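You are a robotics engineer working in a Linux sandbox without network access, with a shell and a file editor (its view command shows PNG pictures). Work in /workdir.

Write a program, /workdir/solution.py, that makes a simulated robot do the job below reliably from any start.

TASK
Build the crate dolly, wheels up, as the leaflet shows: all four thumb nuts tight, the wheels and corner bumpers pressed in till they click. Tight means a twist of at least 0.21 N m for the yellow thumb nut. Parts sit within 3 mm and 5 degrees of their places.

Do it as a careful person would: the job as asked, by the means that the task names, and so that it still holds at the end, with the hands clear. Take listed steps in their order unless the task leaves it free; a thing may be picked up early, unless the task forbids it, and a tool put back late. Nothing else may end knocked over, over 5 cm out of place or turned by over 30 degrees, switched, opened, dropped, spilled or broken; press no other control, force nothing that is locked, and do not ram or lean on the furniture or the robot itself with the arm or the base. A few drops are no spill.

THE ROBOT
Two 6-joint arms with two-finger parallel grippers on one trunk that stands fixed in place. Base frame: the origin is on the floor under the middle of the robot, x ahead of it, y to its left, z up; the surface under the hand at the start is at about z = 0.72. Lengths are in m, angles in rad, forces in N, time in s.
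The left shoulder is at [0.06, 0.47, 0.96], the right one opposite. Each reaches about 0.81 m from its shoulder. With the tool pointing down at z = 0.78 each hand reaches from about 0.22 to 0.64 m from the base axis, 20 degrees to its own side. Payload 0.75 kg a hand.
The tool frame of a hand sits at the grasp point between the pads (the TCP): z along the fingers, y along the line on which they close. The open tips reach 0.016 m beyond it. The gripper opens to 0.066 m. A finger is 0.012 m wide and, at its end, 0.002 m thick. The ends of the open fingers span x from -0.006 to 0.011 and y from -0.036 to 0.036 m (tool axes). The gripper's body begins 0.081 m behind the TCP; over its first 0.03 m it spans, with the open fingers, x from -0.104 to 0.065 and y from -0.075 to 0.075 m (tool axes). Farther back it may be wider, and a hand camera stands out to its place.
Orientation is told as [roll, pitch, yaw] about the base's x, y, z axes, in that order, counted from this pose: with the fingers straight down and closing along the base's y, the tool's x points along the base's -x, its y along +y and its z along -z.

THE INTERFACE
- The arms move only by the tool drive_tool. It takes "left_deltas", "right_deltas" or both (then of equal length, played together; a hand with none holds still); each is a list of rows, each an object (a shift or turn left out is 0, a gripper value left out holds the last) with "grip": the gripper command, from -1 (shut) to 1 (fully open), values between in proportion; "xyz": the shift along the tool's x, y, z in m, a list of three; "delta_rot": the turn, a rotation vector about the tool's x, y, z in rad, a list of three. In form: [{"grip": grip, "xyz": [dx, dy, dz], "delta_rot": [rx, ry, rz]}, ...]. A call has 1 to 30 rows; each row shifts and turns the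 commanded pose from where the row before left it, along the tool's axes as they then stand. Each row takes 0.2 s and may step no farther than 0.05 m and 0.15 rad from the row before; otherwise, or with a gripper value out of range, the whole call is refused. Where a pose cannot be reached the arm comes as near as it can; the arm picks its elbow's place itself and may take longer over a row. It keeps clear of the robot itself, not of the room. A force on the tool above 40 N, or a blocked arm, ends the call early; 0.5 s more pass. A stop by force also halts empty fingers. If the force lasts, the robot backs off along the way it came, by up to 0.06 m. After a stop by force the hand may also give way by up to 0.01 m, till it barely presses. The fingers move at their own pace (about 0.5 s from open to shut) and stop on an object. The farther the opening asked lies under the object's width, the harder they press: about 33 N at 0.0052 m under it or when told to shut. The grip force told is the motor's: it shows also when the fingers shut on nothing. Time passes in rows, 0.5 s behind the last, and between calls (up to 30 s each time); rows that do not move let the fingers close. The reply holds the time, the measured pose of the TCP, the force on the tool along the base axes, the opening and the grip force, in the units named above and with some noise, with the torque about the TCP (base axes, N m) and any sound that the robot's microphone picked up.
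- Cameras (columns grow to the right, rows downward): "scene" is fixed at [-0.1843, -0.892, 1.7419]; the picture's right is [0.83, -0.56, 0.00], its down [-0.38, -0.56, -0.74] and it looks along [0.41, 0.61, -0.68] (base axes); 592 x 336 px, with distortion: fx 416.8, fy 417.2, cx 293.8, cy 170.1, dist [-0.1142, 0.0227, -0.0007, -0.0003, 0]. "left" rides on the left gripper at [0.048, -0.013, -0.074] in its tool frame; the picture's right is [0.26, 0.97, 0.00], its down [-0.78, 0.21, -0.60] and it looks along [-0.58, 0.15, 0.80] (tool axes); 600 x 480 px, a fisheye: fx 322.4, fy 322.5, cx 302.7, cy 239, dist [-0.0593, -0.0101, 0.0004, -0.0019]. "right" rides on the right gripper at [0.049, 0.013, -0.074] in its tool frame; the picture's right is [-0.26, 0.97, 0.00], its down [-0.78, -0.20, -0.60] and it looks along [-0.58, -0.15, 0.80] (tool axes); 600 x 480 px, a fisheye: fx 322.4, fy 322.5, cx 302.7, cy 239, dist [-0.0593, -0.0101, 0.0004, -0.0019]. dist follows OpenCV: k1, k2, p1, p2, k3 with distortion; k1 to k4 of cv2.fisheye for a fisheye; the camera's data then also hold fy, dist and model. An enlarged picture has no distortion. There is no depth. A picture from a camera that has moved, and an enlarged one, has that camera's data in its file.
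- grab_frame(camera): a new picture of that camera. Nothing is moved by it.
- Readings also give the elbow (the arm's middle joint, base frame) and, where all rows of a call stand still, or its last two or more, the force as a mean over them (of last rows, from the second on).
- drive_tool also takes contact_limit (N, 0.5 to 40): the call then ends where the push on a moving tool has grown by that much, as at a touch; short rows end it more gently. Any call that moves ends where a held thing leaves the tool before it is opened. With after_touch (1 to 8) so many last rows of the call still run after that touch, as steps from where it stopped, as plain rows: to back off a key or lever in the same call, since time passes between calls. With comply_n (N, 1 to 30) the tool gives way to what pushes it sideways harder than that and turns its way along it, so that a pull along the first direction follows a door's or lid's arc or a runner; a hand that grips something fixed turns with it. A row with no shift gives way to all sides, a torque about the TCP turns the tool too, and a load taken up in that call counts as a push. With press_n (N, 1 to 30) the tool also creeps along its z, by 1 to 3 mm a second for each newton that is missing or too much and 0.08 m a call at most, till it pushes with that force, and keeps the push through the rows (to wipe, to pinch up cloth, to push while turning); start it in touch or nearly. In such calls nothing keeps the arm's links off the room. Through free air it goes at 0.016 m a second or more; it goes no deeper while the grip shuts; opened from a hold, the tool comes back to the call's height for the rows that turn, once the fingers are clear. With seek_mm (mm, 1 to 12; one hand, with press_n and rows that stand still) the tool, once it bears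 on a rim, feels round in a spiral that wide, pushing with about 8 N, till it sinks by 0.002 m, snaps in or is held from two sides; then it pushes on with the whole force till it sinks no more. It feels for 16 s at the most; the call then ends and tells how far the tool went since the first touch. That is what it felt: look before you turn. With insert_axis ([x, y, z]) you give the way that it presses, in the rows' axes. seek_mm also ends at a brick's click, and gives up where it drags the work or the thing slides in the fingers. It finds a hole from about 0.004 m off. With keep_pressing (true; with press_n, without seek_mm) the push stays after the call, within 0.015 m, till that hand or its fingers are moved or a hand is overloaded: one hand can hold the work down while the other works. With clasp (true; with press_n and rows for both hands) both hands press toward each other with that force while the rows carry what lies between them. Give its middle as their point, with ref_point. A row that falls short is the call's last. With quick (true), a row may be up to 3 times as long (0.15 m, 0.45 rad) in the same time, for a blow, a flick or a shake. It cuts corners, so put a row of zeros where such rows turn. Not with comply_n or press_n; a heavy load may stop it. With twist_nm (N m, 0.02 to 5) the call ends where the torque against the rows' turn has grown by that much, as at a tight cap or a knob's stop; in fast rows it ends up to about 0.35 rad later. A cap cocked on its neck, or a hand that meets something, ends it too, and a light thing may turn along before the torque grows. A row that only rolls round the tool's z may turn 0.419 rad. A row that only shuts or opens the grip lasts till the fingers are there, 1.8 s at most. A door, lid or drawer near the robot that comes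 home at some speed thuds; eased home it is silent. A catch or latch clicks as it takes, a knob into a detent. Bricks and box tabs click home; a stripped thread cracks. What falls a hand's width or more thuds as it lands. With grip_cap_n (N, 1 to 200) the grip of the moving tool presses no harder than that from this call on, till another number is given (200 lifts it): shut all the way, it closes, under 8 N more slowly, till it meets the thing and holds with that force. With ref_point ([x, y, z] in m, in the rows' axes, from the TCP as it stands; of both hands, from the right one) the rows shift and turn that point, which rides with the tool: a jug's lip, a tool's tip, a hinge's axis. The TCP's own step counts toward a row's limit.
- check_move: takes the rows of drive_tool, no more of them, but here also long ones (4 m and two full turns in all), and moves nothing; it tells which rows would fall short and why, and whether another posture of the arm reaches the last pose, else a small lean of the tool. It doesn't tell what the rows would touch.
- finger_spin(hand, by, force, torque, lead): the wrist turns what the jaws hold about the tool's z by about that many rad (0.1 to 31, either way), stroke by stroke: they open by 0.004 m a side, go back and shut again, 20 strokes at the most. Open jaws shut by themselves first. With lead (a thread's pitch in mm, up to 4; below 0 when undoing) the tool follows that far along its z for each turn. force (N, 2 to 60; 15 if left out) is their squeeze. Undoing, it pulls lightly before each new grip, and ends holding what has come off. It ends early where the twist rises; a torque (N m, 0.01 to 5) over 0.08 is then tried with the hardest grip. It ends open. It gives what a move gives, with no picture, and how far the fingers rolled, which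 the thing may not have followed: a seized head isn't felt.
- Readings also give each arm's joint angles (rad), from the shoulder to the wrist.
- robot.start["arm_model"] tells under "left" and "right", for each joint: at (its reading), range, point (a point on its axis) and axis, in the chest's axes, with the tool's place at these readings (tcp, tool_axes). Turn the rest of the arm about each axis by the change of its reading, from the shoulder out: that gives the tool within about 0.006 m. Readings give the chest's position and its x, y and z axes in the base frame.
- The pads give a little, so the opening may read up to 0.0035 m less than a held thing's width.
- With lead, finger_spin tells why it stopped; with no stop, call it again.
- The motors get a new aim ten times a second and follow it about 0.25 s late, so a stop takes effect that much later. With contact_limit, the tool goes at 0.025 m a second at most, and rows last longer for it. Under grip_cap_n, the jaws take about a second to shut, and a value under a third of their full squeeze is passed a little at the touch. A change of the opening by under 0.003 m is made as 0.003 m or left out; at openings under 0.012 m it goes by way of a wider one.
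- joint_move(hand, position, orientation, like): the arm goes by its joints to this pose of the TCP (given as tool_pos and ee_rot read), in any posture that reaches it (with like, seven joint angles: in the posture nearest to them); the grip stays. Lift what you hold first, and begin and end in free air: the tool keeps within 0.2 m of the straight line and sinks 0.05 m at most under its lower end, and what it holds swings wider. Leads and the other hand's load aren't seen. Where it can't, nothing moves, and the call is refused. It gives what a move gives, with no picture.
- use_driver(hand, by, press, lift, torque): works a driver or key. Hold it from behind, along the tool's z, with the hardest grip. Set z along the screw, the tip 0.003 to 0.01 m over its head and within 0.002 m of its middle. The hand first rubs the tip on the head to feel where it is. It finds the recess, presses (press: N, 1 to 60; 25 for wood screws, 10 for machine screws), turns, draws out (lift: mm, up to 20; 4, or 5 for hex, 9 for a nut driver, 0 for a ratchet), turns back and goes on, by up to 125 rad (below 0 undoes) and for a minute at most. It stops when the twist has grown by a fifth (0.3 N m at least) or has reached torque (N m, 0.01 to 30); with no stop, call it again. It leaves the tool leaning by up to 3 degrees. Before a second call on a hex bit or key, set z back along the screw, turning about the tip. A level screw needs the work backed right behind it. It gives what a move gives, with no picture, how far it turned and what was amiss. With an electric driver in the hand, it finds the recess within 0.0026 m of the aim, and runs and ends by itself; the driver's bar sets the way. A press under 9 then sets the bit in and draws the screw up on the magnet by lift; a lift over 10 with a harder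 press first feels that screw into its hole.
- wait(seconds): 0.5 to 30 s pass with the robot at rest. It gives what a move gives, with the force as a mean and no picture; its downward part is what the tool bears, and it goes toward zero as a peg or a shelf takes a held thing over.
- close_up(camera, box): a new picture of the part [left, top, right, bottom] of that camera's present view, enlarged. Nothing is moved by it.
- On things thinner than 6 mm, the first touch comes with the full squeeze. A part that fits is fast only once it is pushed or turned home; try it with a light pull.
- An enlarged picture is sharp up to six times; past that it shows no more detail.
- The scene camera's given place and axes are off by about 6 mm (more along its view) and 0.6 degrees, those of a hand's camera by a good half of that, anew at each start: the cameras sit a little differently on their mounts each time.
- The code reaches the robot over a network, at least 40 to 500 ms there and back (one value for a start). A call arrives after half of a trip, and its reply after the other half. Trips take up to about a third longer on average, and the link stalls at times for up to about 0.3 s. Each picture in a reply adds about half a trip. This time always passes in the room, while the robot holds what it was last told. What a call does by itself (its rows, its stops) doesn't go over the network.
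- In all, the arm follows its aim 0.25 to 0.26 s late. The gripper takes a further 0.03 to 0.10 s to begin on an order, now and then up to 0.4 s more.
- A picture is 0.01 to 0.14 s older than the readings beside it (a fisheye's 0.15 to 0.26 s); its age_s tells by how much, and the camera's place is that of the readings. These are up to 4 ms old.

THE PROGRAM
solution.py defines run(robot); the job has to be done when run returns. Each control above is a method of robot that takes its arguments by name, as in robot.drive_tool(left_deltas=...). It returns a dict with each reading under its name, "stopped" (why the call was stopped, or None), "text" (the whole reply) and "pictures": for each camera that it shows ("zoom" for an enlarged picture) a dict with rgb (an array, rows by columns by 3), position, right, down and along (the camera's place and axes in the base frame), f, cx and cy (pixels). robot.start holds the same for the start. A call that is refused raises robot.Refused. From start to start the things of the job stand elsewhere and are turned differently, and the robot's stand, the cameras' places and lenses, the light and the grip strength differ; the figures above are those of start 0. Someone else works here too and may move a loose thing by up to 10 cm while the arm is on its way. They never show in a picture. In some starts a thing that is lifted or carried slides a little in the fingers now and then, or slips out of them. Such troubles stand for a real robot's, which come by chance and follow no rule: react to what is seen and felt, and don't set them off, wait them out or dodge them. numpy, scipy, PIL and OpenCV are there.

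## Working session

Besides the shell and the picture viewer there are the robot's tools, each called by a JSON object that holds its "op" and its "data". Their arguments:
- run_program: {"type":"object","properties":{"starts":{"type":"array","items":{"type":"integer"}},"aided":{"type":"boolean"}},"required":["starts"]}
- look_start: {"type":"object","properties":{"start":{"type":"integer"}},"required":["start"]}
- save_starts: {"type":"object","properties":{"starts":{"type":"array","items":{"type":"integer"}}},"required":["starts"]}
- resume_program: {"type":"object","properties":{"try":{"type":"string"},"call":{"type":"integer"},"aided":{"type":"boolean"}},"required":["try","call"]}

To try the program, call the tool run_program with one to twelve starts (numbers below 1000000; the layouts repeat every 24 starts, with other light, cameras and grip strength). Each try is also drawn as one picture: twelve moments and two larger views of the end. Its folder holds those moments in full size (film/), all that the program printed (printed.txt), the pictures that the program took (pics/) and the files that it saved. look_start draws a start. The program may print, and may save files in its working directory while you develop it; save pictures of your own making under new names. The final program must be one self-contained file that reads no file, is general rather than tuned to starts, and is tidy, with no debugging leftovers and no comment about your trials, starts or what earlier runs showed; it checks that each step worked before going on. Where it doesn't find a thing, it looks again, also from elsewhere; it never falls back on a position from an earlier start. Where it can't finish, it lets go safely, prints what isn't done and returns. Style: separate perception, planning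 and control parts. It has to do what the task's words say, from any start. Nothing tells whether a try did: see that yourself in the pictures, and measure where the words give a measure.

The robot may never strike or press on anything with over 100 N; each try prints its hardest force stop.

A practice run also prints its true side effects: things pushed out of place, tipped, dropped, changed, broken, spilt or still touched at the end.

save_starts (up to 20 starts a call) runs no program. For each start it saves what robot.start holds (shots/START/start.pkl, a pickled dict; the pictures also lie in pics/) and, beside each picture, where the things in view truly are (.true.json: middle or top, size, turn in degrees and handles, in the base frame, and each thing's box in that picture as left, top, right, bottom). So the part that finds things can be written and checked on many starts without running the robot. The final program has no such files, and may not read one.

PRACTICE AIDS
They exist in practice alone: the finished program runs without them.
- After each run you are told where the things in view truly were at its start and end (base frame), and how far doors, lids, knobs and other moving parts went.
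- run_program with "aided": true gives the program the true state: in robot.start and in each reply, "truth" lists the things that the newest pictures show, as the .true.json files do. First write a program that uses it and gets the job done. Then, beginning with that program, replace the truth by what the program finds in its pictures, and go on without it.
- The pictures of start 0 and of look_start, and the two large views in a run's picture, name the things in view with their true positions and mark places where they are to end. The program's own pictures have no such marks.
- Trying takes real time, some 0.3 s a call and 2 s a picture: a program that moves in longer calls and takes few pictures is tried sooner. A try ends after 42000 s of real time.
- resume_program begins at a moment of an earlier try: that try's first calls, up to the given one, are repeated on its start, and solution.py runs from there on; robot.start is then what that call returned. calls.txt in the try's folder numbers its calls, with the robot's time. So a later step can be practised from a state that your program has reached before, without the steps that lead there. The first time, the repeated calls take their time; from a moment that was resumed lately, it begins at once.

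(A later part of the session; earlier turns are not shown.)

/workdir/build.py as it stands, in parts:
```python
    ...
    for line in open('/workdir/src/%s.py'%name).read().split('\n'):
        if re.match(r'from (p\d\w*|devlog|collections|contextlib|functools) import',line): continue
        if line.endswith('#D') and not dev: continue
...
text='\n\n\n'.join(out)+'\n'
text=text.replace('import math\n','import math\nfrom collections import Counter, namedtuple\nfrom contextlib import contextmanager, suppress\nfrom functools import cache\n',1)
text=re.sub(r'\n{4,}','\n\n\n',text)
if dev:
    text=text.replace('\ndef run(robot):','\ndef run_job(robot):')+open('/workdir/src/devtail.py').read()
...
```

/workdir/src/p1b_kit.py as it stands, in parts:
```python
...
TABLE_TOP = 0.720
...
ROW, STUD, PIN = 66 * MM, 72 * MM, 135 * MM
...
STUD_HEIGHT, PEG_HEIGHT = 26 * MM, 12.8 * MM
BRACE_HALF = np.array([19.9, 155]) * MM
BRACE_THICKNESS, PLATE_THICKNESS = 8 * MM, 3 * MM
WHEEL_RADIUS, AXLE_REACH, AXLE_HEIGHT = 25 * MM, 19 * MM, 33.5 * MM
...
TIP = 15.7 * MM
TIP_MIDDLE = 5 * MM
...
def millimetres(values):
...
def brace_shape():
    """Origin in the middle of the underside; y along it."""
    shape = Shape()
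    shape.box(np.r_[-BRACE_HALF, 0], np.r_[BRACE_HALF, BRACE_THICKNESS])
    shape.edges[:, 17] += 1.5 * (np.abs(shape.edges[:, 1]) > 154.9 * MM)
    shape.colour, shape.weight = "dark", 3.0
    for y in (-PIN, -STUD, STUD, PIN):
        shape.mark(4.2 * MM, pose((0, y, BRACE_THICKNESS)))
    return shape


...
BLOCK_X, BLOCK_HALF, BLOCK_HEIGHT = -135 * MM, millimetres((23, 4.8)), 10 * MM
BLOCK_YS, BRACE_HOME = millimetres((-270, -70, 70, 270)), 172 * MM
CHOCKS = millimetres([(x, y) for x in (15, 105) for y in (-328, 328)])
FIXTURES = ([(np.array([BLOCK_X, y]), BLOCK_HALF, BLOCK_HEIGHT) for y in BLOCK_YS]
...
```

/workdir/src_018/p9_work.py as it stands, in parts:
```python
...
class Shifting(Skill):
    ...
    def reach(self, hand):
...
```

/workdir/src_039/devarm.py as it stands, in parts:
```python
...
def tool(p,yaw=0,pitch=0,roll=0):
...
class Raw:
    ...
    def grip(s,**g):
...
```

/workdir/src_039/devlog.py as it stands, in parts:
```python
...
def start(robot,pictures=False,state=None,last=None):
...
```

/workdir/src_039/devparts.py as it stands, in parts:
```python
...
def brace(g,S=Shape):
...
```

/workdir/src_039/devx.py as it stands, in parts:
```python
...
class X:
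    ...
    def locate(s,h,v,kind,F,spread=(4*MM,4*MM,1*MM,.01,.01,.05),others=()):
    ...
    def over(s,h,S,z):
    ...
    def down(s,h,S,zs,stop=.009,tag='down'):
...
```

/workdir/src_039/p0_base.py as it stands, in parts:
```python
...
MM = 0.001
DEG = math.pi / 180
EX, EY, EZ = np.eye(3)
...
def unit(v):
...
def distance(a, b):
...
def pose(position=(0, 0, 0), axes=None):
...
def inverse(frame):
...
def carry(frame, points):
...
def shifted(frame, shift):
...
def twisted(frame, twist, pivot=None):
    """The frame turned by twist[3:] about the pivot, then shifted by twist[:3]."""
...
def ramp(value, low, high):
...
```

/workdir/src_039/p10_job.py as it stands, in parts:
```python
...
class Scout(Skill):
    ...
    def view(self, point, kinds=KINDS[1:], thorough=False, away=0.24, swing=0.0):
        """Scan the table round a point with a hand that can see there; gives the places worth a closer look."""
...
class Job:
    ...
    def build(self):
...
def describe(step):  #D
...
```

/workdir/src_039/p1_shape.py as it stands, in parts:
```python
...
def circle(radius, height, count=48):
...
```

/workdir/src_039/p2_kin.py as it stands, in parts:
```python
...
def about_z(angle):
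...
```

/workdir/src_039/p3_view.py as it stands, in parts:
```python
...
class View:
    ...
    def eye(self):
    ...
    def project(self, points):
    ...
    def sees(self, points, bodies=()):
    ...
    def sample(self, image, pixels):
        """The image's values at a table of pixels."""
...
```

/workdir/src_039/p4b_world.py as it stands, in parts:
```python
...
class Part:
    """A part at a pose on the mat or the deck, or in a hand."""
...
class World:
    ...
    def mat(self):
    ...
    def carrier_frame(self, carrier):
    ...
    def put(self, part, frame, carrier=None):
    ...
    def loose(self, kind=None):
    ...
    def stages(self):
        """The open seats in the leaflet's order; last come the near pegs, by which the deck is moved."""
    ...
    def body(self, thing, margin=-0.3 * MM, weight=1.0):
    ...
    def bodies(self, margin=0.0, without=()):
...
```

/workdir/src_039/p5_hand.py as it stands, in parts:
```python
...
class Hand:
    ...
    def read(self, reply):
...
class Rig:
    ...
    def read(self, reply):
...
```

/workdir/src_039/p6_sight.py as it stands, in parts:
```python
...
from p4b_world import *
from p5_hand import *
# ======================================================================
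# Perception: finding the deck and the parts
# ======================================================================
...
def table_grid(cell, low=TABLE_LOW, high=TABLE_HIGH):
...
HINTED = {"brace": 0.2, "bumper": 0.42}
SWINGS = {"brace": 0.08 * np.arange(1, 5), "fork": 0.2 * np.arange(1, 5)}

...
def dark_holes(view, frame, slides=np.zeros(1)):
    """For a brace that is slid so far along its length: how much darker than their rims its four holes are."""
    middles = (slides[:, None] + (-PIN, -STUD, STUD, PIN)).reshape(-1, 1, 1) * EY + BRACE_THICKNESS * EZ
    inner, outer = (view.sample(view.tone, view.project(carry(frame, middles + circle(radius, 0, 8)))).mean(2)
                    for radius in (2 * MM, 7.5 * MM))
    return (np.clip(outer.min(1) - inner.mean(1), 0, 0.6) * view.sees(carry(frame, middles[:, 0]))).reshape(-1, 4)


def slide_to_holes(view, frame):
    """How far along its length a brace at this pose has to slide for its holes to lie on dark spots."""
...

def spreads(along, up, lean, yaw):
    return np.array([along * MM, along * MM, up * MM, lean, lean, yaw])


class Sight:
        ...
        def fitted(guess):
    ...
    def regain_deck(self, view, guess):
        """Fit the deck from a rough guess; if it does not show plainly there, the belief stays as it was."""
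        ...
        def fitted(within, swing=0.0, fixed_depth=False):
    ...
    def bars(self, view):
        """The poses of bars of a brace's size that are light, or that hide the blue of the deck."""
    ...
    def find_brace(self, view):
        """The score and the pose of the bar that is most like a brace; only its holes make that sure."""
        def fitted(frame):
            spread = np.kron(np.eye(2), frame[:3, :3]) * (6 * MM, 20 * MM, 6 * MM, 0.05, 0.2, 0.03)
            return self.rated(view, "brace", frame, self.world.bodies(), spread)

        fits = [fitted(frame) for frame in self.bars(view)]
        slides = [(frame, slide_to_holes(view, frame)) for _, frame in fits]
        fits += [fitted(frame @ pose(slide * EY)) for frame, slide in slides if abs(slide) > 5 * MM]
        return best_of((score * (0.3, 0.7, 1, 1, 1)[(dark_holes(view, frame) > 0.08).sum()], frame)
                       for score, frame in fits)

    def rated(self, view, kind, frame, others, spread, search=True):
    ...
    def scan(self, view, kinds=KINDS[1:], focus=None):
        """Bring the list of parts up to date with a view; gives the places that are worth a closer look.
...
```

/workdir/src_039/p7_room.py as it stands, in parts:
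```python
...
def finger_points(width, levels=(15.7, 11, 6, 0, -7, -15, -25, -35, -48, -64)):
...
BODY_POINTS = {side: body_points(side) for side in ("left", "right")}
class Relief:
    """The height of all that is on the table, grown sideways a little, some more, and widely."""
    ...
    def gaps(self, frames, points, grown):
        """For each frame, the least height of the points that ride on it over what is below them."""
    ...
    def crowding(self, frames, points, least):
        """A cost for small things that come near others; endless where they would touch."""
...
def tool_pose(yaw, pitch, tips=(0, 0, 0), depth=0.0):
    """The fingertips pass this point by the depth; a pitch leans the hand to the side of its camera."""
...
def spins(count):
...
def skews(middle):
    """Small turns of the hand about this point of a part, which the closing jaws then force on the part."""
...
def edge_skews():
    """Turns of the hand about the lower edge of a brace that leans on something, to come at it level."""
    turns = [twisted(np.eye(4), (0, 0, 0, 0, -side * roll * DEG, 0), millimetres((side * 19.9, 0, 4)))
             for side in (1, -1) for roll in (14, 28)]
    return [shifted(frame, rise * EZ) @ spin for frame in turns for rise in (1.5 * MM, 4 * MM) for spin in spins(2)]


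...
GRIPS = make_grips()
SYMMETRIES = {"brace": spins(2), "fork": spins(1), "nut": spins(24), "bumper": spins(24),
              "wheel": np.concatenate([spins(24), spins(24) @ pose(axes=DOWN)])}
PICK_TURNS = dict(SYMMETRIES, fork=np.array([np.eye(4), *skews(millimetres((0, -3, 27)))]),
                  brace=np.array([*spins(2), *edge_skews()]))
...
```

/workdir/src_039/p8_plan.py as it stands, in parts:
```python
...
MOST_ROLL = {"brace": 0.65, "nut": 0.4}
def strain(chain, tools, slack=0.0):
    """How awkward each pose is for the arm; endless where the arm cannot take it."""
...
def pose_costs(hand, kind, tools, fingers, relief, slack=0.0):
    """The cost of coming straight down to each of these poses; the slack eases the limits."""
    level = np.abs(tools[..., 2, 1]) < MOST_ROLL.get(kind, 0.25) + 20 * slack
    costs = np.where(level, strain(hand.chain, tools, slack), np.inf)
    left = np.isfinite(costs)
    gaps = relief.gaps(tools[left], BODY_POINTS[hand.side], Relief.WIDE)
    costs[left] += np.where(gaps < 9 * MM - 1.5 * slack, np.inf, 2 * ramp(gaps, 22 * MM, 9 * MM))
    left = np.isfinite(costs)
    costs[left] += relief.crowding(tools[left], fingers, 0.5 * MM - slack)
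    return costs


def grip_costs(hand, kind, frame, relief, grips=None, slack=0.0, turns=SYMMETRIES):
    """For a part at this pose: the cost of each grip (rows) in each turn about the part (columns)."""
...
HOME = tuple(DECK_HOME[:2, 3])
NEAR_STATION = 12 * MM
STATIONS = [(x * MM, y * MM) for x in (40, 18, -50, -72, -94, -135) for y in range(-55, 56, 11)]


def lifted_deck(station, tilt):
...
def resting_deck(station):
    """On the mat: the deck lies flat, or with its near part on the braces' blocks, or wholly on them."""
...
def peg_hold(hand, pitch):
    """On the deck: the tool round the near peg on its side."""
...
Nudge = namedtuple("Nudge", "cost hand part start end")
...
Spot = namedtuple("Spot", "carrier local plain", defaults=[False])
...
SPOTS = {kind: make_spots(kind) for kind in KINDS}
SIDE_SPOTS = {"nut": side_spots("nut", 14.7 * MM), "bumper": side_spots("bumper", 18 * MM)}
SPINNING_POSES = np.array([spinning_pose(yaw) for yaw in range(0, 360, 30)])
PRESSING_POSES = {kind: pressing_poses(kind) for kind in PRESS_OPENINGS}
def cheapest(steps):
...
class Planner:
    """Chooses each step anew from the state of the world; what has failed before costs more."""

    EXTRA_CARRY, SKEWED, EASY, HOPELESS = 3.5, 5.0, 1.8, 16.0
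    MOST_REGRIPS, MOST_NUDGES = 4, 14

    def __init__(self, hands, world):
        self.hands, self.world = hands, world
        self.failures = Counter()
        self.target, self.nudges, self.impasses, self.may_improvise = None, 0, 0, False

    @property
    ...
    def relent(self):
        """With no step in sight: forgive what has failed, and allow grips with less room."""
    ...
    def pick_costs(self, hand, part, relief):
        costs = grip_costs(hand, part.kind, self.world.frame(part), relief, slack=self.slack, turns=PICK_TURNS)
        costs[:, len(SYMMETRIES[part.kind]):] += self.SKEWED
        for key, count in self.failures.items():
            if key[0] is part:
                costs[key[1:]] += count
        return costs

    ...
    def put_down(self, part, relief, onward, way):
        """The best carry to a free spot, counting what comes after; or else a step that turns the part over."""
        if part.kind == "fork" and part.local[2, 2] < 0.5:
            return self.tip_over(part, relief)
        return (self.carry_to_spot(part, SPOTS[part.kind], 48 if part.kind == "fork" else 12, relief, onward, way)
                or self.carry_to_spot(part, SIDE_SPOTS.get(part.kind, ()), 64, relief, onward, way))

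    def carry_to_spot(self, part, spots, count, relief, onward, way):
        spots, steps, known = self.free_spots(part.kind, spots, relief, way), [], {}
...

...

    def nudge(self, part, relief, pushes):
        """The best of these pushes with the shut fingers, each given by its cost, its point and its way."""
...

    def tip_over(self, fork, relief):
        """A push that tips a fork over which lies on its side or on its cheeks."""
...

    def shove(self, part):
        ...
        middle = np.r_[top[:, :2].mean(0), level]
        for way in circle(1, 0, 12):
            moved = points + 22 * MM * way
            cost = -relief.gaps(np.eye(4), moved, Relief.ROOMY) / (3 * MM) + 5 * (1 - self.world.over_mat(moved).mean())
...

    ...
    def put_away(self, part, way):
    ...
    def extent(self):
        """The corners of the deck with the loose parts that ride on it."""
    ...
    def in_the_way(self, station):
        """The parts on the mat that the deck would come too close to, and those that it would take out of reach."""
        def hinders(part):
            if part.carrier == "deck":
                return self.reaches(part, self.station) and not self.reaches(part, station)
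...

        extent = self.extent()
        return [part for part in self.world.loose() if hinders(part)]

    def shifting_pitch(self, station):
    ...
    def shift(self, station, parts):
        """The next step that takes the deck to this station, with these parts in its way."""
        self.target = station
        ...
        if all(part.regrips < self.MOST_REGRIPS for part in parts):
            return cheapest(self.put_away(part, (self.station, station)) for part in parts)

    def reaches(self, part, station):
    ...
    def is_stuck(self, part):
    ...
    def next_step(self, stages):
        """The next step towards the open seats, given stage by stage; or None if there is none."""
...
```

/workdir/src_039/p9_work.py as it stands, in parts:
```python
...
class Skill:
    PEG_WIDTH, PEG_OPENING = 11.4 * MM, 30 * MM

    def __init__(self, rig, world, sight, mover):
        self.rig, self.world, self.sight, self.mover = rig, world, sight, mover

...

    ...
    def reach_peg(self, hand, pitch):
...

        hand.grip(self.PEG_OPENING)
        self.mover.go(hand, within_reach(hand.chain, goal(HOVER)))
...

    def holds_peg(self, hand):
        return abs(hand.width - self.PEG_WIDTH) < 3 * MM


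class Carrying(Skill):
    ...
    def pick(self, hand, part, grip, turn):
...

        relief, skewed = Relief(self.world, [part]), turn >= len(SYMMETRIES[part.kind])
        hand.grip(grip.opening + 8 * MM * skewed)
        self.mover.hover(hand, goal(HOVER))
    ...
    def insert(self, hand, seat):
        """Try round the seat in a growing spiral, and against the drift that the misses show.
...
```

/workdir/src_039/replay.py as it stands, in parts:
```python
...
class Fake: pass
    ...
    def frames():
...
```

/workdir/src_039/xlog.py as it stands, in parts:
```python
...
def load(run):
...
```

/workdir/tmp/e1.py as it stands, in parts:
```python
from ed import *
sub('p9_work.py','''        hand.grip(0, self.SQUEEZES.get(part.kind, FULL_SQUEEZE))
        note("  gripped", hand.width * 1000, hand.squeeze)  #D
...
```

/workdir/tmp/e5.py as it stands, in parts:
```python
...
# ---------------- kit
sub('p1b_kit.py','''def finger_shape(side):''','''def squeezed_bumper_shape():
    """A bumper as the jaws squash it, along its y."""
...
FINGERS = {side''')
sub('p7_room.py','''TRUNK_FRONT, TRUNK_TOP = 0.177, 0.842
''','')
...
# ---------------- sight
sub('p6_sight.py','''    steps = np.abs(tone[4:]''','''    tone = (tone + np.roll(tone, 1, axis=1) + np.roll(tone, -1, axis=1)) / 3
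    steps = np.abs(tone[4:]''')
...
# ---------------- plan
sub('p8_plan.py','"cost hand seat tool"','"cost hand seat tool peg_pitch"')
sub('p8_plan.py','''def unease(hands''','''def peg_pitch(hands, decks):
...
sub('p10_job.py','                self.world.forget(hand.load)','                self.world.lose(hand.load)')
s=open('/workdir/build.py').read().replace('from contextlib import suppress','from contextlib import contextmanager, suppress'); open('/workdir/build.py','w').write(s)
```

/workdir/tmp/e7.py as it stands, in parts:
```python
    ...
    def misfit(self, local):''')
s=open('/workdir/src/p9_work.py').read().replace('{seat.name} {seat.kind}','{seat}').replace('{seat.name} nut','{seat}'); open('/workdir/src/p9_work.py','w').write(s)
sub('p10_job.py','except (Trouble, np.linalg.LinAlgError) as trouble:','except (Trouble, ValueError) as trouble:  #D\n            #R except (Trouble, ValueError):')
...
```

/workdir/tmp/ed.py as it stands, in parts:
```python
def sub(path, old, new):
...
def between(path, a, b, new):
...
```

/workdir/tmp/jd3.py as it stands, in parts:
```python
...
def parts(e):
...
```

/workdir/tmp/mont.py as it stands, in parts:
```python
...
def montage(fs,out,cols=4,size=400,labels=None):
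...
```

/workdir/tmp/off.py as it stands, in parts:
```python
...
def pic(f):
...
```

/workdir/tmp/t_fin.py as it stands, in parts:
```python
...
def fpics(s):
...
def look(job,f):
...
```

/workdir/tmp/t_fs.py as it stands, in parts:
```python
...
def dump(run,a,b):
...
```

```bash
cd /workdir/tmp; python3 - <<'E'
from ed import *
sub('p6_sight.py','''def spreads(along, up, lean, yaw):''','''def dark_spots(view, others, count=40):
    """The plainest dark spots of a hole's size: their places, at about the height of the deck, and their darkness."""
    grid = table_grid(1.5 * MM, view.eye[:2] - 0.3, view.eye[:2] + 0.3) + 20 * MM * EZ
    tone = cv2.GaussianBlur(view.sample(view.tone, view.project(grid)).mean(2), (0, 0), 0.8)
    darkness = cv2.erode(tone, cv2.circle(np.zeros((11, 11), np.uint8), (5, 5), 5, 1)) - tone
    peaks = (darkness > 0.07) & (darkness >= cv2.dilate(darkness, np.ones((9, 9), np.uint8)))
    peaks[peaks] = view.sees(grid[peaks], others)
    order = np.argsort(-darkness[peaks])[:count]
    return grid[peaks][order], darkness[peaks][order]


def hole_rows(view, others, count=3):
    """The poses of level braces whose holes lie best on the view's dark spots; their spacing tells the height."""
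    spots, darkness = dark_spots(view, others)
    rows = {}
    for (a, b), (first, second) in product(permutations(spots, 2), combinations(BRACE_HOLES, 2)):
        scale = (second - first) / distance(a, b)
        if 0 < (view.eye + scale * (a - view.eye))[2] - TABLE_TOP < 65 * MM:
            holes = a + np.outer(BRACE_HOLES - first, b - a) / (second - first)
            misses = np.linalg.norm(holes[:, None] - spots, axis=2).min(0)
            score = ramp(misses, 7 * MM, 2 * MM) @ np.minimum(darkness + 0.1, 0.4) + 0.1 * (second - first)
            frame = pose(view.eye + scale * (holes.mean(0) - view.eye), about_z(math.atan2(a[0] - b[0], b[1] - a[1])))
            rows.setdefault(tuple(misses < 7 * MM), []).append((score, shifted(frame, -BRACE_THICKNESS * EZ)))
    return [frame for _, frame in sorted(map(best_of, rows.values()), key=lambda row: -row[0])[:count]]


def spreads(along, up, lean, yaw):''')
sub('p6_sight.py','(slides[:, None] + (-PIN, -STUD, STUD, PIN))','(slides[:, None] + BRACE_HOLES)')
sub('p6_sight.py','from p5_hand import *\n','from p5_hand import *\nfrom itertools import combinations, permutations, product\n')
sub('p1b_kit.py','BRACE_HALF = np.array([19.9, 155]) * MM\n','BRACE_HALF, BRACE_HOLES = np.array([19.9, 155]) * MM, np.array([-PIN, -STUD, STUD, PIN])\n')
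sub('p1b_kit.py','for y in (-PIN, -STUD, STUD, PIN):','for y in BRACE_HOLES:')
sub('p6_sight.py','''        fits = [fitted(frame) for frame in self.bars(view)]
        slides = [(frame, slide_to_holes(view, frame)) for _, frame in fits]
        fits += [fitted(frame @ pose(slide * EY)) for frame, slide in slides if abs(slide) > 5 * MM]
''','''        fits = [fitted(frame) for frame in self.bars(view)]
        slides = [(frame, slide_to_holes(view, frame)) for _, frame in fits]
        fits += [fitted(frame @ pose(slide * EY)) for frame, slide in slides if abs(slide) > 5 * MM]
        rows = hole_rows(view, self.world.bodies(1 * MM, without=("deck",)))
        fits += [fitted(frame @ roll) for frame in rows for roll in BRACE_ROLLS]
''')
sub('p6_sight.py','''SWINGS = {"brace"''','''BRACE_ROLLS = [twisted(np.eye(4), (0, 0, 0, 0, roll, 0), BRACE_THICKNESS * EZ) for roll in (-0.4, 0, 0.4)]
SWINGS = {"brace"''')
s=open('/workdir/build.py').read()
s=s.replace("contextlib|functools)","contextlib|functools|itertools)").replace("from functools import cache\\n'","from functools import cache\\nfrom itertools import combinations, permutations, product\\n'")
open('/workdir/build.py','w').write(s)
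E
grep -n "product" ../src/*.py | cut -c1-140
(time python3 t_fin.py 176 81-94 236-238 253-257 269-277 > f176.txt 2>&1 &  python3 t_fin.py 171 80-96 146-149 > f171.txt 2>&1; wait); cat f176.txt f171.txt
```

```text
../src/p3_view.py:135:            xx, xy, yy = (cv2.transform(product, np.full((1, 3), 1 / 3)) for product in (dx * dx, dx * dy, dy * dy))
../src/p6_sight.py:6:from itertools import combinations, permutations, product
../src/p6_sight.py:131:    for (a, b), (first, second) in product(permutations(spots, 2), combinations(BRACE_HOLES, 2)):
mat [492. -81. 726.]
81 l [-143.  122.] 1 1 0.67 [-88. 120.  14.] [  0. -43.   1.] [40. -0.]
83 l [-118.  145.] 1 1 0.57 [-88. 120.  14.] [  1. -45.   0.] [40. -0.]
85 l [-82. 161.] 1 1 0.26 [-94. 126.  25.] [ 3. -4.  1.] [40. -0.]
87 l [-34. 146.] 1 1 0.17 [236. 352. -12.] [-0. 36.  3.] [40. -0.]
89 l [-235.  136.] 1 1 0.74 [-87. 121.  16.] [  0. -49.   1.] [40. -0.]
92 l [-93. 250.] 1 1 0.33 [-88. 328.  12.] [  81.   -3. -159.] [40. -0.]
94 l [-96. 247.] 1 1 0.28 [ 83. 260. -16.] [ 10.   5. -88.] [40. -0.]
236 r [ -58. -141.] 0 1 0.15 [  54. -240.   13.] [ -3.  -7. -24.] [ 44. -42.]
238 r [-243. -131.] 1 1 0.18 [-193. -207.   -3.] [ 0. 10.  0.] [ 45. -43.]
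253 l [-94. 162.] 1 1 0.48 [-100.  124.    6.] [ 0. 17. -0.] [ 45. -43.]
255 l [-242.  140.] 1 1 0.62 [-100.  125.    6.] [ 25.  -0. 178.] [ 45. -43.]
257 l [-245.  331.] 1 1 0.25 [-96. 121.   1.] [ 23.   4. 176.] [ 45. -43.]
269 l [-166.  157.] 1 1 0.33 [-95. 271.  -2.] [-0. 14. -1.] [ 45. -43.]
271 l [-235.  136.] 1 1 0.62 [-100.  125.    6.] [ 25.  -0. 177.] [ 45. -43.]
273 l [-260.   66.] 1 1 0.59 [-100.  125.    6.] [ 0. 17. -0.] [ 45. -43.]
275 l [-114.  105.] 1 1 0.56 [-100.  125.    6.] [ 0. 17. -0.] [ 45. -43.]
277 l [-83. 161.] 1 1 0.15 [36. 35. 14.] [-20. -22. -95.] [ 45. -43.]
mat [492.  20. 726.]
80 r [-149. -165.] 1 1 0.64 [-105. -157.    8.] [ -28.   -0. -178.] [40.  0.]
82 r [ -89. -127.] 1 1 0.48 [-107. -156.    7.] [ 35.   0. 176.] [40.  0.]
84 r [-169. -184.] 1 1 0.33 [-105. -365.    7.] [ 32.   1. 177.] [40. -0.]
86 r [ -59. -148.] 1 1 0.51 [-26.  -0.  16.] [ -2.   0. 180.] [40. -0.]
88 r [-242. -138.] 1 1 0.70 [-106. -157.    7.] [ -31.    0. -177.] [40. -0.]
90 r [-245. -327.] 1 1 0.17 [-192. -225.  -12.] [-1. 14. -0.] [40.  0.]
92 r [-247. -499.] 0 1 0.23 [-192. -563.   -5.] [ 0. -7.  0.] [40.  0.]
94 r [ -42. -499.] 0 1 0.19 [ 272. -602.   15.] [ 1. 24. -0.] [40.  0.]
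96 r [ -62. -315.] 1 1 0.18 [-26.  -2.  19.] [ 1. -1.  0.] [40.  0.]
146 r [-168. -184.] 1 1 0.51 [-111. -154.   23.] [ -44.    6. -172.] [40.  0.]
149 l [-166.   -7.] 1 1 0.34 [-105.   49.    4.] [-1. 21. -0.] [40. -0.]
real	1m11.526s
user	1m12.917s
sys	0m0.304s
```

```bash
cd /workdir/tmp; python3 - <<'E'
from ed import *
sub('p3_view.py','(cv2.transform(product, np.full((1, 3), 1 / 3)) for product in (dx','(cv2.transform(moment, np.full((1, 3), 1 / 3)) for moment in (dx')
E
cat > t_fin2.py <<'E'
from t_fin import *
np.set_printoptions(precision=1,suppress=True,linewidth=200)
def state(s,ns):
    job=pickle.load(open('job%d.pkl'%s,'rb')); P=fpics(s); w=job.world
    for n in ns:
        v=look(job,P[n])
        if not v.shows_deck: job.sight.regain_deck(v,w.deck)
        job.sight.scan(v,['brace'],v.eye)
    return job
if __name__=='__main__':
  for s,ns in((176,[81]),(176,[216]),(176,[236,271]),(171,[80])):
    job=state(s,ns); w=job.world; P=job.planner
    for b in w.loose('brace'):
        L=inverse(w.mat)@w.frame(b); print(s,ns,b.carrier,'%.2f'%b.score,L[:3,3]*1000,'normal',L[:3,2]*57.3,np.array(P.station)*1000)
        for h in job.rig.hands.values():
            c=P.pick_costs(h,b,Relief(w,[b])); print('  ',h.side,c.min(0))
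    print('  ',describe(P.next_step(w.stages())))
  job=state(176,[216]); P=fpics(176); b=job.world.loose('brace')[0]; ims=[]
  for n,wi in((220,4),(222,1.5)):
    job.rig.robot.pic=pic(P[n]); h=job.rig.hands['left' if 'left' in P[n] else 'right']; h.width=.0628; v=job.sight.look(h)
    print(n,job.sight.locate(v,b,wi),job.world.frame(b)[:3,2]*57.3,h.tool[:3,1]*57.3); ims.append(over(v,'brace',job.world.frame(b)))
  montage(ims,'a.png',2,600)
E
python3 t_fin2.py
```

```text
176 [81] mat 0.67 [-87.8 120.5  14.4] normal [-38.9  -0.6  42.1] [40.1 -0.1]
   left [inf inf inf inf inf inf inf inf inf inf inf inf inf inf inf inf inf inf]
   right [inf inf inf inf inf inf inf inf inf inf inf inf inf inf inf inf inf inf]
   carry left fork [-54.9 258.   -0.3] grip 0 cost 1.4 to ('mat', array([-100.,  330.,    0.]))
   Shift(station=(-0.094, -0.033), pitch=8)
176 [236, 271] mat 0.61 [-100.1  125.2    6.2] normal [15.9 -0.2 55. ] [ 45.  -42.8]
   left [inf inf inf inf inf inf inf inf inf inf inf inf inf inf inf inf inf inf]
   right [inf inf inf inf inf inf inf inf inf inf inf inf inf inf inf inf inf inf]
   None
171 [80] mat 0.64 [-105.4 -156.8    7.6] normal [17.6  0.2 54.5] [40.1  0.1]
   left [inf inf inf inf inf inf inf inf inf inf inf inf inf inf inf inf inf inf]
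   right [inf inf inf inf inf inf inf inf inf inf inf inf inf inf inf inf inf inf]
   NoneTraceback (most recent call last):
  File "/workdir/tmp/t_fin2.py", line 18, in <module>
    job=state(176,[216]); P=fpics(176); b=job.world.loose('brace')[0]; ims=[]
                                          ~~~~~~~~~~~~~~~~~~~~~~~~^^^
IndexError: list index out of range
```

```bash
cd /workdir/tmp; cat > t_fin3.py <<'E'
from t_fin2 import *
np.set_printoptions(precision=0,suppress=True,linewidth=200)
for s,ns in((176,[81]),(171,[80])):
    job=state(s,ns); w=job.world; b=w.loose('brace')[0]; R=Relief(w,[b]); F=w.frame(b)
    pickle.dump(job,open('st%d_%d.pkl'%(s,ns[0]),'wb'))
    for h in job.rig.hands.values():
      for gi in (0,5):
        g=GRIPS['brace'][gi]; T=F@PICK_TURNS['brace']@g.tool
        st=strain(h.chain,T); ok=np.isfinite(st)
        print(s,h.side,gi,'turn',np.flatnonzero(ok),'roll',np.arcsin(T[ok,2,1])/DEG,'strain',st[ok]*10)
        print('      body',R.gaps(T[ok],BODY_POINTS[h.side],2)*1000,'fing',R.gaps(T[ok],g.fingers,0)*1000)
E
python3 t_fin3.py; python3 - <<'E'
import sys; sys.path.insert(0,'.')
from t_fin import *
P=fpics(176); montage([P[n] for n in (190,220,222,233)],'a.png',2,600,['190','220','222','233'])
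E
```

```text
176 left 0 turn [ 0  1  2  3  4  5 10 12 14 15 16 17] roll [ 43. -43.  57. -57.  57. -57.  29.  29.  15. -15.  15. -15.] strain [26. 34. 46. 49. 46. 49. 11. 11.  3. 10.  3. 10.]
      body [33. 33. -0. -0.  1.  1. 57. 59. 71. 71. 73. 73.] fing [ -4.  -4. -10. -10.  -9.  -9.  -2.   0.  -3.  -3.  -2.  -2.]
176 left 5 turn [ 0  1  2  3  4  5 10 12 14 15 16 17] roll [ 43. -43.  57. -57.  57. -57.  29.  29.  15. -15.  15. -15.] strain [27. 34. 47. 49. 47. 49. 12. 12.  3. 10.  3. 10.]
      body [34. 33. -0. -0.  1.  1. 57. 59. 71. 71. 73. 73.] fing [ -4.  -4. -10. -11.  -9.  -9.  -2.   0.  -3.  -3.  -1.  -2.]
176 right 0 turn [ 1  2  3  4  5 11 13 14 16] roll [-43.  57. -57.  57. -57. -29. -29.  15.  15.] strain [24. 50. 43. 50. 43. 11. 11. 15. 14.]
      body [33. -0. -0.  1.  1. 57. 59. 70. 73.] fing [ -4. -10. -10.  -9.  -9.  -2.   0.  -3.  -2.]
176 right 5 turn [ 1  3  5 10 11 12 13 15 17] roll [-43. -57. -57.  29. -29.  29. -29. -15. -15.] strain [25. 44. 44. 24. 11. 24. 11.  3.  3.]
      body [33. -0.  1. 57. 57. 59. 59. 71. 73.] fing [ -4. -11.  -9.  -2.  -2.   0.   0.  -3.  -2.]
171 left 0 turn [] roll [] strain []
      body [] fing []
171 left 5 turn [] roll [] strain []
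      body [] fing []
171 right 0 turn [ 0  1  2  3  4  5 10 11 12 13 14 15 16 17] roll [ 18. -18.  32. -32.  32. -32.   4.  -4.   4.  -4. -10.  10. -10.  10.] strain [ 4.  4. 12. 12. 12. 12.  0.  2.  0.  2.  1.  7.  1.  7.]
      body [44. 44. 16. 16. 18. 18. 58. 58. 60. 60. 75. 63. 77. 66.] fing [-16. -16. -25. -25. -23. -23. -12. -12. -10. -10. -12. -12.  -9.  -9.]
171 right 5 turn [ 0  1  2  3  4  5 10 11 12 13 14 15 16 17] roll [ 18. -18.  32. -32.  32. -32.   4.  -4.   4.  -4. -10.  10. -10.  10.] strain [ 4.  4. 12. 12. 12. 12.  0.  2.  0.  2.  1.  7.  1.  7.]
      body [44. 44. 16. 16. 18. 18. 60. 58. 63. 60. 63. 75. 66. 77.] fing [-28. -16. -35. -25. -32. -23. -25. -12. -22. -10. -23. -12. -20.  -9.]
```

View /workdir/tmp/a.png

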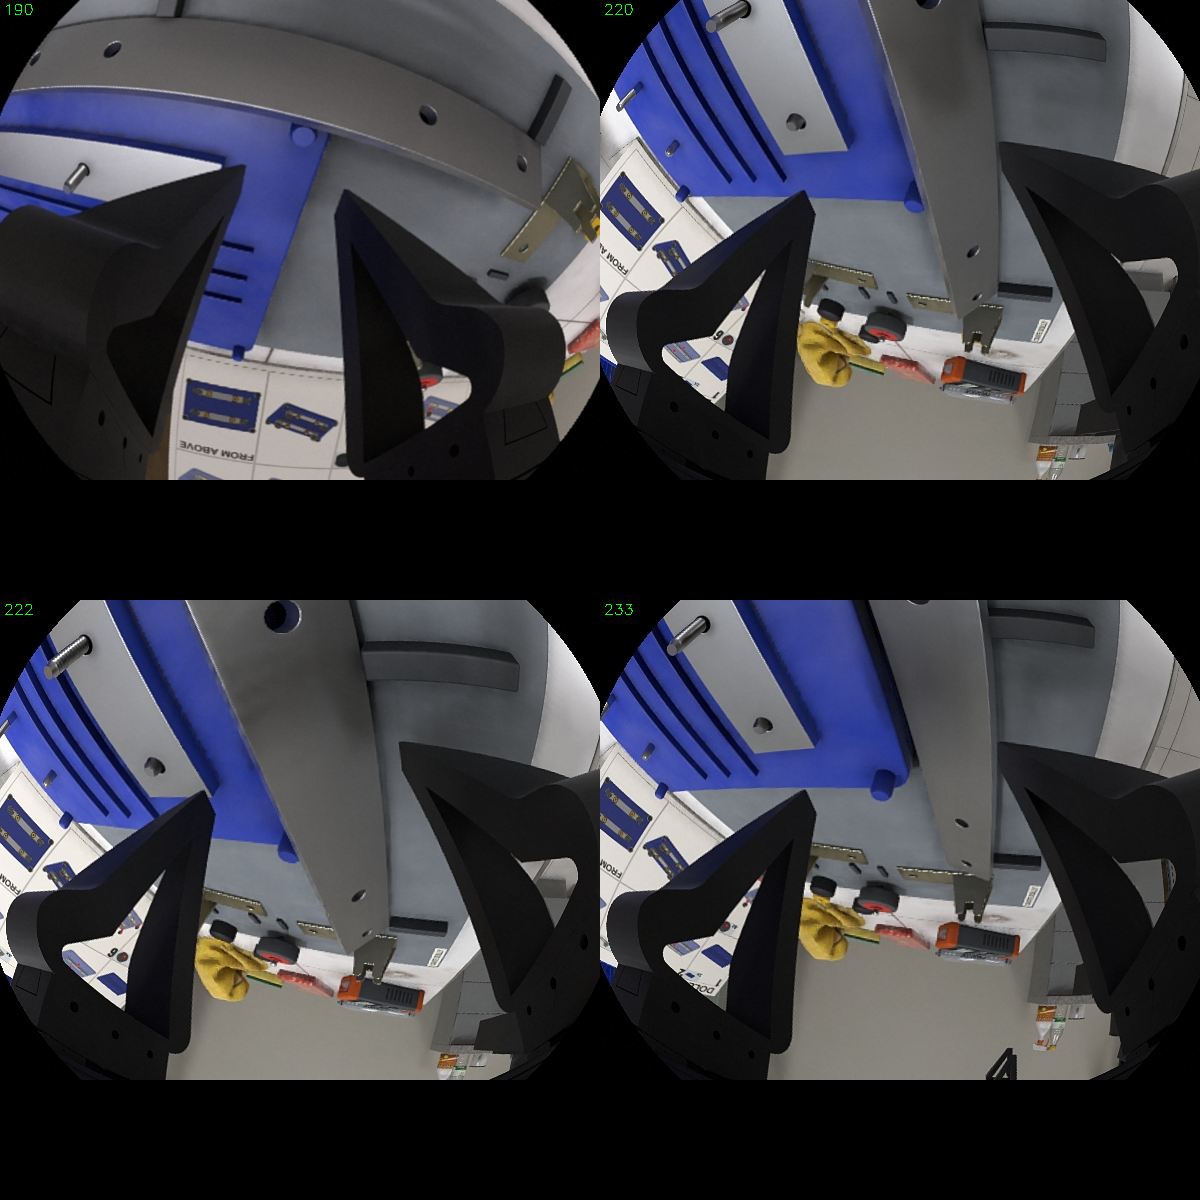

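```bash
cd /workdir/tmp; grep -n -A3 "^def ramp" ../src/p0_base.py; python3 - <<'E'
from ed import *
sub('p7_room.py','''    return [shifted(frame, rise * EZ) @ spin for frame in turns for rise in (1.5 * MM, 4 * MM) for spin in spins(2)]''',
'''    return [shifted(frame, 1.5 * MM * EZ) @ spin for frame in turns for spin in spins(2)]''')
sub('p8_plan.py','''    """The cost of coming straight down to each of these poses; the slack eases the limits."""
    level = np.abs(tools[..., 2, 1]) < MOST_ROLL.get(kind, 0.25) + 20 * slack
    costs = np.where(level, strain(hand.chain, tools, slack), np.inf)
''','''    """The cost of coming straight down to each of these poses; the slack eases the limits.

    Beside a leaning brace the lower finger may touch down.
    """
    roll = np.abs(tools[..., 2, 1])
    touch = 3.5 * MM * ramp(roll, 0.1, 0.4) * (kind == "brace")
    costs = np.where(roll < MOST_ROLL.get(kind, 0.25) + 20 * slack, strain(hand.chain, tools, slack), np.inf)
''')
sub('p8_plan.py','relief.crowding(tools[left], fingers, 0.5 * MM - slack)','relief.crowding(tools[left], fingers, 0.5 * MM - slack - touch[left])')
sub('p8_plan.py','''        costs[:, len(SYMMETRIES[part.kind]):] += self.SKEWED
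''','''        skews = PICK_TURNS[part.kind][len(SYMMETRIES[part.kind]):]
        costs[:, len(SYMMETRIES[part.kind]):] += self.SKEWED + 40 * (1 - skews[:, 2, 2])
''')
sub('p8_plan.py','3.5, 5.0, 1.8, 16.0','3.5, 4.5, 1.8, 16.0')
sub('p8_plan.py','''            return self.tip_over(part, relief)
''','''            return self.tip_over(part, relief)
        if part.kind == "brace" and self.is_stuck(part):
            return self.slide(part, relief)
''')
between('p8_plan.py','    def nudge(self','    def tip_over','''    def nudge(self, part, relief, pushes, stroke=22 * MM):
        """The best of these pushes with the shut fingers, each given by its cost, its point and its way."""
        steps, crowded = [], Relief(self.world)
        for cost, point, way in pushes if self.nudges < self.MOST_NUDGES else ():
            tips = point + np.outer(np.linspace(-9 * MM, stroke, math.ceil(stroke / (12 * MM))), unit(way * (1, 1, 0)))
            tools = np.array([[tool_pose(yaw, pitch, end) for end in tips]
                              for yaw in range(0, 360, 20) for pitch in range(0, 41, 10)])
            for hand in self.hands.values():
                costs = 2 * pose_costs(hand, None, tools, finger_points(0), relief).mean(1)
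                costs += 5 * (crowded.gaps(tools[:, 0], finger_points(0), Relief.TIGHT) < 0)
                start, *_, end = inverse(self.world.frame(part)) @ tools[costs.argmin()]
                steps.append(Nudge(2 * self.EXTRA_CARRY + cost + costs.min(), hand, part, start, end))
        return cheapest(steps)

    def slide(self, brace, relief):
        """A push on an end of a brace that takes its middle to where the fingers have room."""
        def cost(shift):
            return min(grip_costs(hand, "brace", frame @ pose(shift * EY), relief, turns=PICK_TURNS).min()
                       for hand in self.hands.values())

        frame, steps = self.world.frame(brace), []
        bodies = [self.world.body("mat"), *self.world.bodies(without=(brace,))]
        for side in (1, -1):
            end = np.array([(x * MM, side * BRACE_HALF[1], 0) for x in (0, -11, 11)])
            for stroke in np.arange(20, 200, 6) * MM:
                ahead = carry(frame, end + (0, side * stroke, BRACE_THICKNESS / 2))
                if any(body.distance(ahead).min() < 0 for body in bodies):
                    break
                if all(cost(side * (stroke + error)) < np.inf for error in (0, -6 * MM, 6 * MM)):
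                    pushes = [(20 * stroke + 50 * abs(point[0]), carry(frame, point), side * frame[:3, 1])
                              for point in 2 * MM * EZ - end]
                    steps.append(self.nudge(brace, relief, pushes, stroke))
                    break
        return cheapest(steps)

''')
sub('p8_plan.py','''        for way in circle(1, 0, 12):
''','''        along = unit(self.world.frame(part)[:3, 1] * (1, 1, 0))
        for way in circle(1, 0, 4) @ (along, np.cross(EZ, along), EZ) if part.kind == "brace" else circle(1, 0, 12):
''')
sub('p8_plan.py','''        """The parts on the mat that the deck would come too close to, and those that it would take out of reach."""
        def hinders(part):
''','''        """The parts that cover a near peg, that the deck would come too close to, or would take out of reach."""
        def hinders(part):
            if part.tumbled and self.world.body(part).distance(fingers).min() < 2 * MM:
                return True
''')
sub('p8_plan.py','''        extent = self.extent()
        return [part for part in self.world.loose() if hinders(part)]''','''        extent = self.extent()
        fingers = np.vstack([carry(self.world.deck @ peg_hold(hand, 0), PEG_FINGERS) for hand in self.hands.values()])
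        return [part for part in self.world.loose() if hinders(part)]''')
sub('p8_plan.py','''NEAR_STATION = 12 * MM
''','''NEAR_STATION = 12 * MM
PEG_WIDTH, PEG_OPENING = 11.4 * MM, 30 * MM
PEG_FINGERS = finger_points(PEG_OPENING)
''')
sub('p9_work.py','''    PEG_WIDTH, PEG_OPENING = 11.4 * MM, 30 * MM

''','')
s=open('/workdir/src/p9_work.py').read().replace('self.PEG_OPENING','PEG_OPENING').replace('self.PEG_WIDTH','PEG_WIDTH'); open('/workdir/src/p9_work.py','w').write(s)
sub('p9_work.py','hand.grip(grip.opening + 8 * MM * skewed)','hand.grip(grip.opening + 8 * MM * (skewed and part.kind == "fork"))')
E
grep -n -A2 "def put_down" ../src/p8_plan.py; grep -n -A3 "^def unit" ../src/p0_base.py
cat > t_fin4.py <<'E'
from t_fin2 import *
np.set_printoptions(precision=0,suppress=True,linewidth=200)
import os
for s,ns in((176,[81]),(171,[80]),(176,[236,271])):
    f='st%d_%d.pkl'%(s,ns[0])
    if not os.path.exists(f): pickle.dump(state(s,ns),open(f,'wb'))
    job=pickle.load(open(f,'rb')); w=job.world; P=job.planner; b=w.loose('brace')[0]; print(s,ns)
    for k in range(9):
        t=time.time(); st=P.next_step(w.stages())
        if isinstance(st,Nudge):
            A,B=(inverse(w.mat)@w.frame(b)@x@pose((TIP_MIDDLE,0,TIP)) for x in(st.start,st.end))
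            print('  nudge %.1f'%st.cost,st.hand.side,A[:3,3]*1000,B[:3,3]*1000,'x',A[:3,0]*10,'%.1fs'%(time.time()-t))
            d=(B-A)[:3,3]; b.local=shifted(b.local,d-9*MM*unit(d)); continue
        print('  ',describe(st),getattr(st,'turn',''),'%.1fs'%(time.time()-t))
        if st is None: P.relent()
        elif isinstance(st,Shift): job.rig.belief.frames['deck']=w.mat@resting_deck(st.station)
        elif st.seat: break
        else: w.put(st.part,w.carrier_frame(st.spot.carrier)@st.spot.local,st.spot.carrier)
E
python3 t_fin4.py
```

```text
97:def ramp(value, low, high):
98-    return np.clip((value - low) / (high - low), 0, 1)
304:    def put_down(self, part, relief, onward, way):
305-        """The best carry to a free spot, counting what comes after; or else a step that turns the part over."""
306-        if part.kind == "fork" and part.local[2, 2] < 0.5:
25:def unit(v):
26-    v = np.asarray(v, float)
27-    return v / np.maximum(np.linalg.norm(v, axis=-1, keepdims=True), 1e-12)
28-
176 [81]
   carry left fork [-55. 258.  -0.] grip 0 cost 1.4 to ('mat', array([-100.,  330.,    0.])) 0 0.9s
   carry left fork [140. 256.  -0.] grip 8 cost 4.3 to ('deck', array([-14., 100.,   4.])) 0 0.3s
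   carry right brace [-88. 120.  14.] grip 5 cost 9.4 to ('deck', array([-12., -90.,   4.])) 7 0.1s
   Shift(station=(-0.094, 0.055), pitch=8)  0.0s
   carry right brace [-12. -90.   4.] grip 6 cost 1.3 to far 1 0.0s
171 [80]
  nudge 8.0 left [-105.    7.    9.] [-105.  -40.    9.] x [-8.  6. -2.] 0.6s
   carry right brace [-105. -195.    8.] grip 6 cost 5.2 to ('deck', array([-12., -90.,   4.])) 0 0.1s
   carry right fork [ -55. -258.    0.] grip 0 cost 1.2 to ('mat', array([  60., -385.,    0.])) 0 0.2s
   Shift(station=(-0.094, -0.022), pitch=8)  0.0s
   carry right brace [-12. -90.   4.] grip 7 cost 2.0 to far 1 0.0s
176 [236, 271]
  nudge 7.5 right [-102.  -39.    8.] [-101.   -4.    8.] x [-10.  -0.  -0.] 0.6s
   None  0.8s
   None  0.7s
   carry left fork [-55. 258.  -0.] grip 0 cost 1.4 to ('mat', array([ 20., 220.,   0.])) 0 1.5s
   None  0.7s
  nudge 10.3 left [-80. 151.  11.] [-111.  151.   11.] x [-2. 10.  0.] 1.5s
   carry right brace [-122.  152.    6.] grip 8 cost 3.3 to ('deck', array([-12.,  40.,   4.])) 0 0.5s
   Shift(station=(-0.094, -0.033), pitch=8)  0.0s
   carry right brace [-12.  40.   4.] grip 5 cost 0.6 to far 1 0.0s
```

```bash
cd /workdir/tmp; python3 - <<'E'
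from ed import *
between('p8_plan.py','    def put_down(self','    def carry_to_spot','''    def put_down(self, part, relief, onward, way):
        """The best carry to a free spot, counting what comes after; or else a step that makes the part lie better."""
        if part.kind == "fork" and part.local[2, 2] < 0.5:
            return self.tip_over(part, relief)
        step = self.carry_to_spot(part, SPOTS[part.kind], 48 if part.kind == "fork" else 12, relief, onward, way)
        if part.kind == "brace" and not step:
            return self.slide(part, relief) if self.is_stuck(part) else self.put_back(part, relief)
        return step or self.carry_to_spot(part, SIDE_SPOTS.get(part.kind, ()), 64, relief, onward, way)

    def put_back(self, brace, relief):
        """A carry of a fallen brace back to the blocks; or None."""
        if brace.tumbled and all(distance(spot.local[:3, 3], brace.local[:3, 3]) > 10 * MM for spot in BLOCK_SPOTS):
            return self.carry_to_spot(brace, BLOCK_SPOTS, 0, relief, lambda _: self.EXTRA_CARRY, (self.station,) * 2)

''')
sub('p8_plan.py','''SPINNING_POSES = np''','''BLOCK_SPOTS = [Spot("mat", frame) for frame in BRACE_HOMES]
SPINNING_POSES = np''')
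sub('p1b_kit.py','''BLOCK_YS, BRACE_HOME = millimetres((-270, -70, 70, 270)), 172 * MM
''','''BLOCK_YS = millimetres((-270, -70, 70, 270))
BRACE_HOMES = [pose((BLOCK_X, side * 172 * MM, BLOCK_HEIGHT)) for side in (1, -1)]
''')
sub('p6_sight.py','''        for side in (1, -1):
            self.world.parts.append(Part("brace", "mat", pose((BLOCK_X, side * BRACE_HOME, BLOCK_HEIGHT)), 0.6))''','''        self.world.parts += [Part("brace", "mat", frame.copy(), 0.6) for frame in BRACE_HOMES]''')
sub('p8_plan.py','''        """The next step that takes the deck to this station, with these parts in its way."""''','''        """The next step that takes the deck to this station, with these parts in its way; fallen ones go first."""''')
sub('p8_plan.py','''            return cheapest(self.put_away(part, (self.station, station)) for part in parts)
''','''            steps = {part: self.put_away(part, (self.station, station)) for part in parts}
            return cheapest(step for part, step in steps.items() if part.tumbled) or cheapest(steps.values())
''')
E
grep -n "BRACE_HOME\b" ../src/*.py; python3 t_fin4.py; python3 - <<'E'
import pickle
for s in(0,171,176):
    d=pickle.load(open('/workdir/shots/%d/start.pkl'%s,'rb')); print(d['chest position'],[d['arm_model'][k]['point'][1] for k in('left','right')])
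E
```

```text
176 [81]
   carry right brace [-88. 120.  14.] grip 5 cost 7.9 to ('deck', array([-12., -40.,   4.])) 7 0.8s
   carry left fork [-55. 258.  -0.] grip 0 cost 1.4 to ('mat', array([-100.,  330.,    0.])) 0 0.4s
   carry left fork [140. 256.  -0.] grip 8 cost 8.8 to ('mat', array([-140.,  385.,    0.])) 0 0.2s
   Shift(station=(-0.094, 0.055), pitch=8)  0.0s
   carry right brace [-12. -40.   4.] grip 6 cost 1.3 to far 1 0.0s
171 [80]
  nudge 8.0 left [-105.    7.    9.] [-105.  -40.    9.] x [-8.  6. -2.] 0.6s
   carry right brace [-105. -195.    8.] grip 6 cost 5.2 to ('deck', array([-12., -90.,   4.])) 0 0.1s
   carry right fork [ -55. -258.    0.] grip 0 cost 1.2 to ('mat', array([  60., -385.,    0.])) 0 0.2s
   Shift(station=(-0.094, -0.022), pitch=8)  0.0s
   carry right brace [-12. -90.   4.] grip 7 cost 2.0 to far 1 0.0s
176 [236, 271]
  nudge 7.5 right [-102.  -39.    8.] [-101.   -4.    8.] x [-10.  -0.  -0.] 0.6s
   carry left brace [-100.  151.    6.] grip 7 cost 5.2 to ('mat', array([-135.,  172.,   10.])) 1 0.1s
   carry right brace [-135.  172.   10.] grip 7 cost 2.1 to ('deck', array([-12.,  40.,   4.])) 1 0.1s
   Shift(station=(-0.094, -0.033), pitch=8)  0.0s
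   carry right brace [-12.  40.   4.] grip 5 cost 1.5 to far 1 0.0s
[-0.0001, 0.0, 0.9598] [[0.06, 0.47, 0.0], [0.06, -0.47, 0.0]]
[0.0002, -0.0, 0.9601] [[0.06, 0.47, 0.0], [0.06, -0.47, 0.0]]
[-0.0, 0.0001, 0.9598] [[0.06, 0.47, 0.0], [0.06, -0.47, 0.0]]
```

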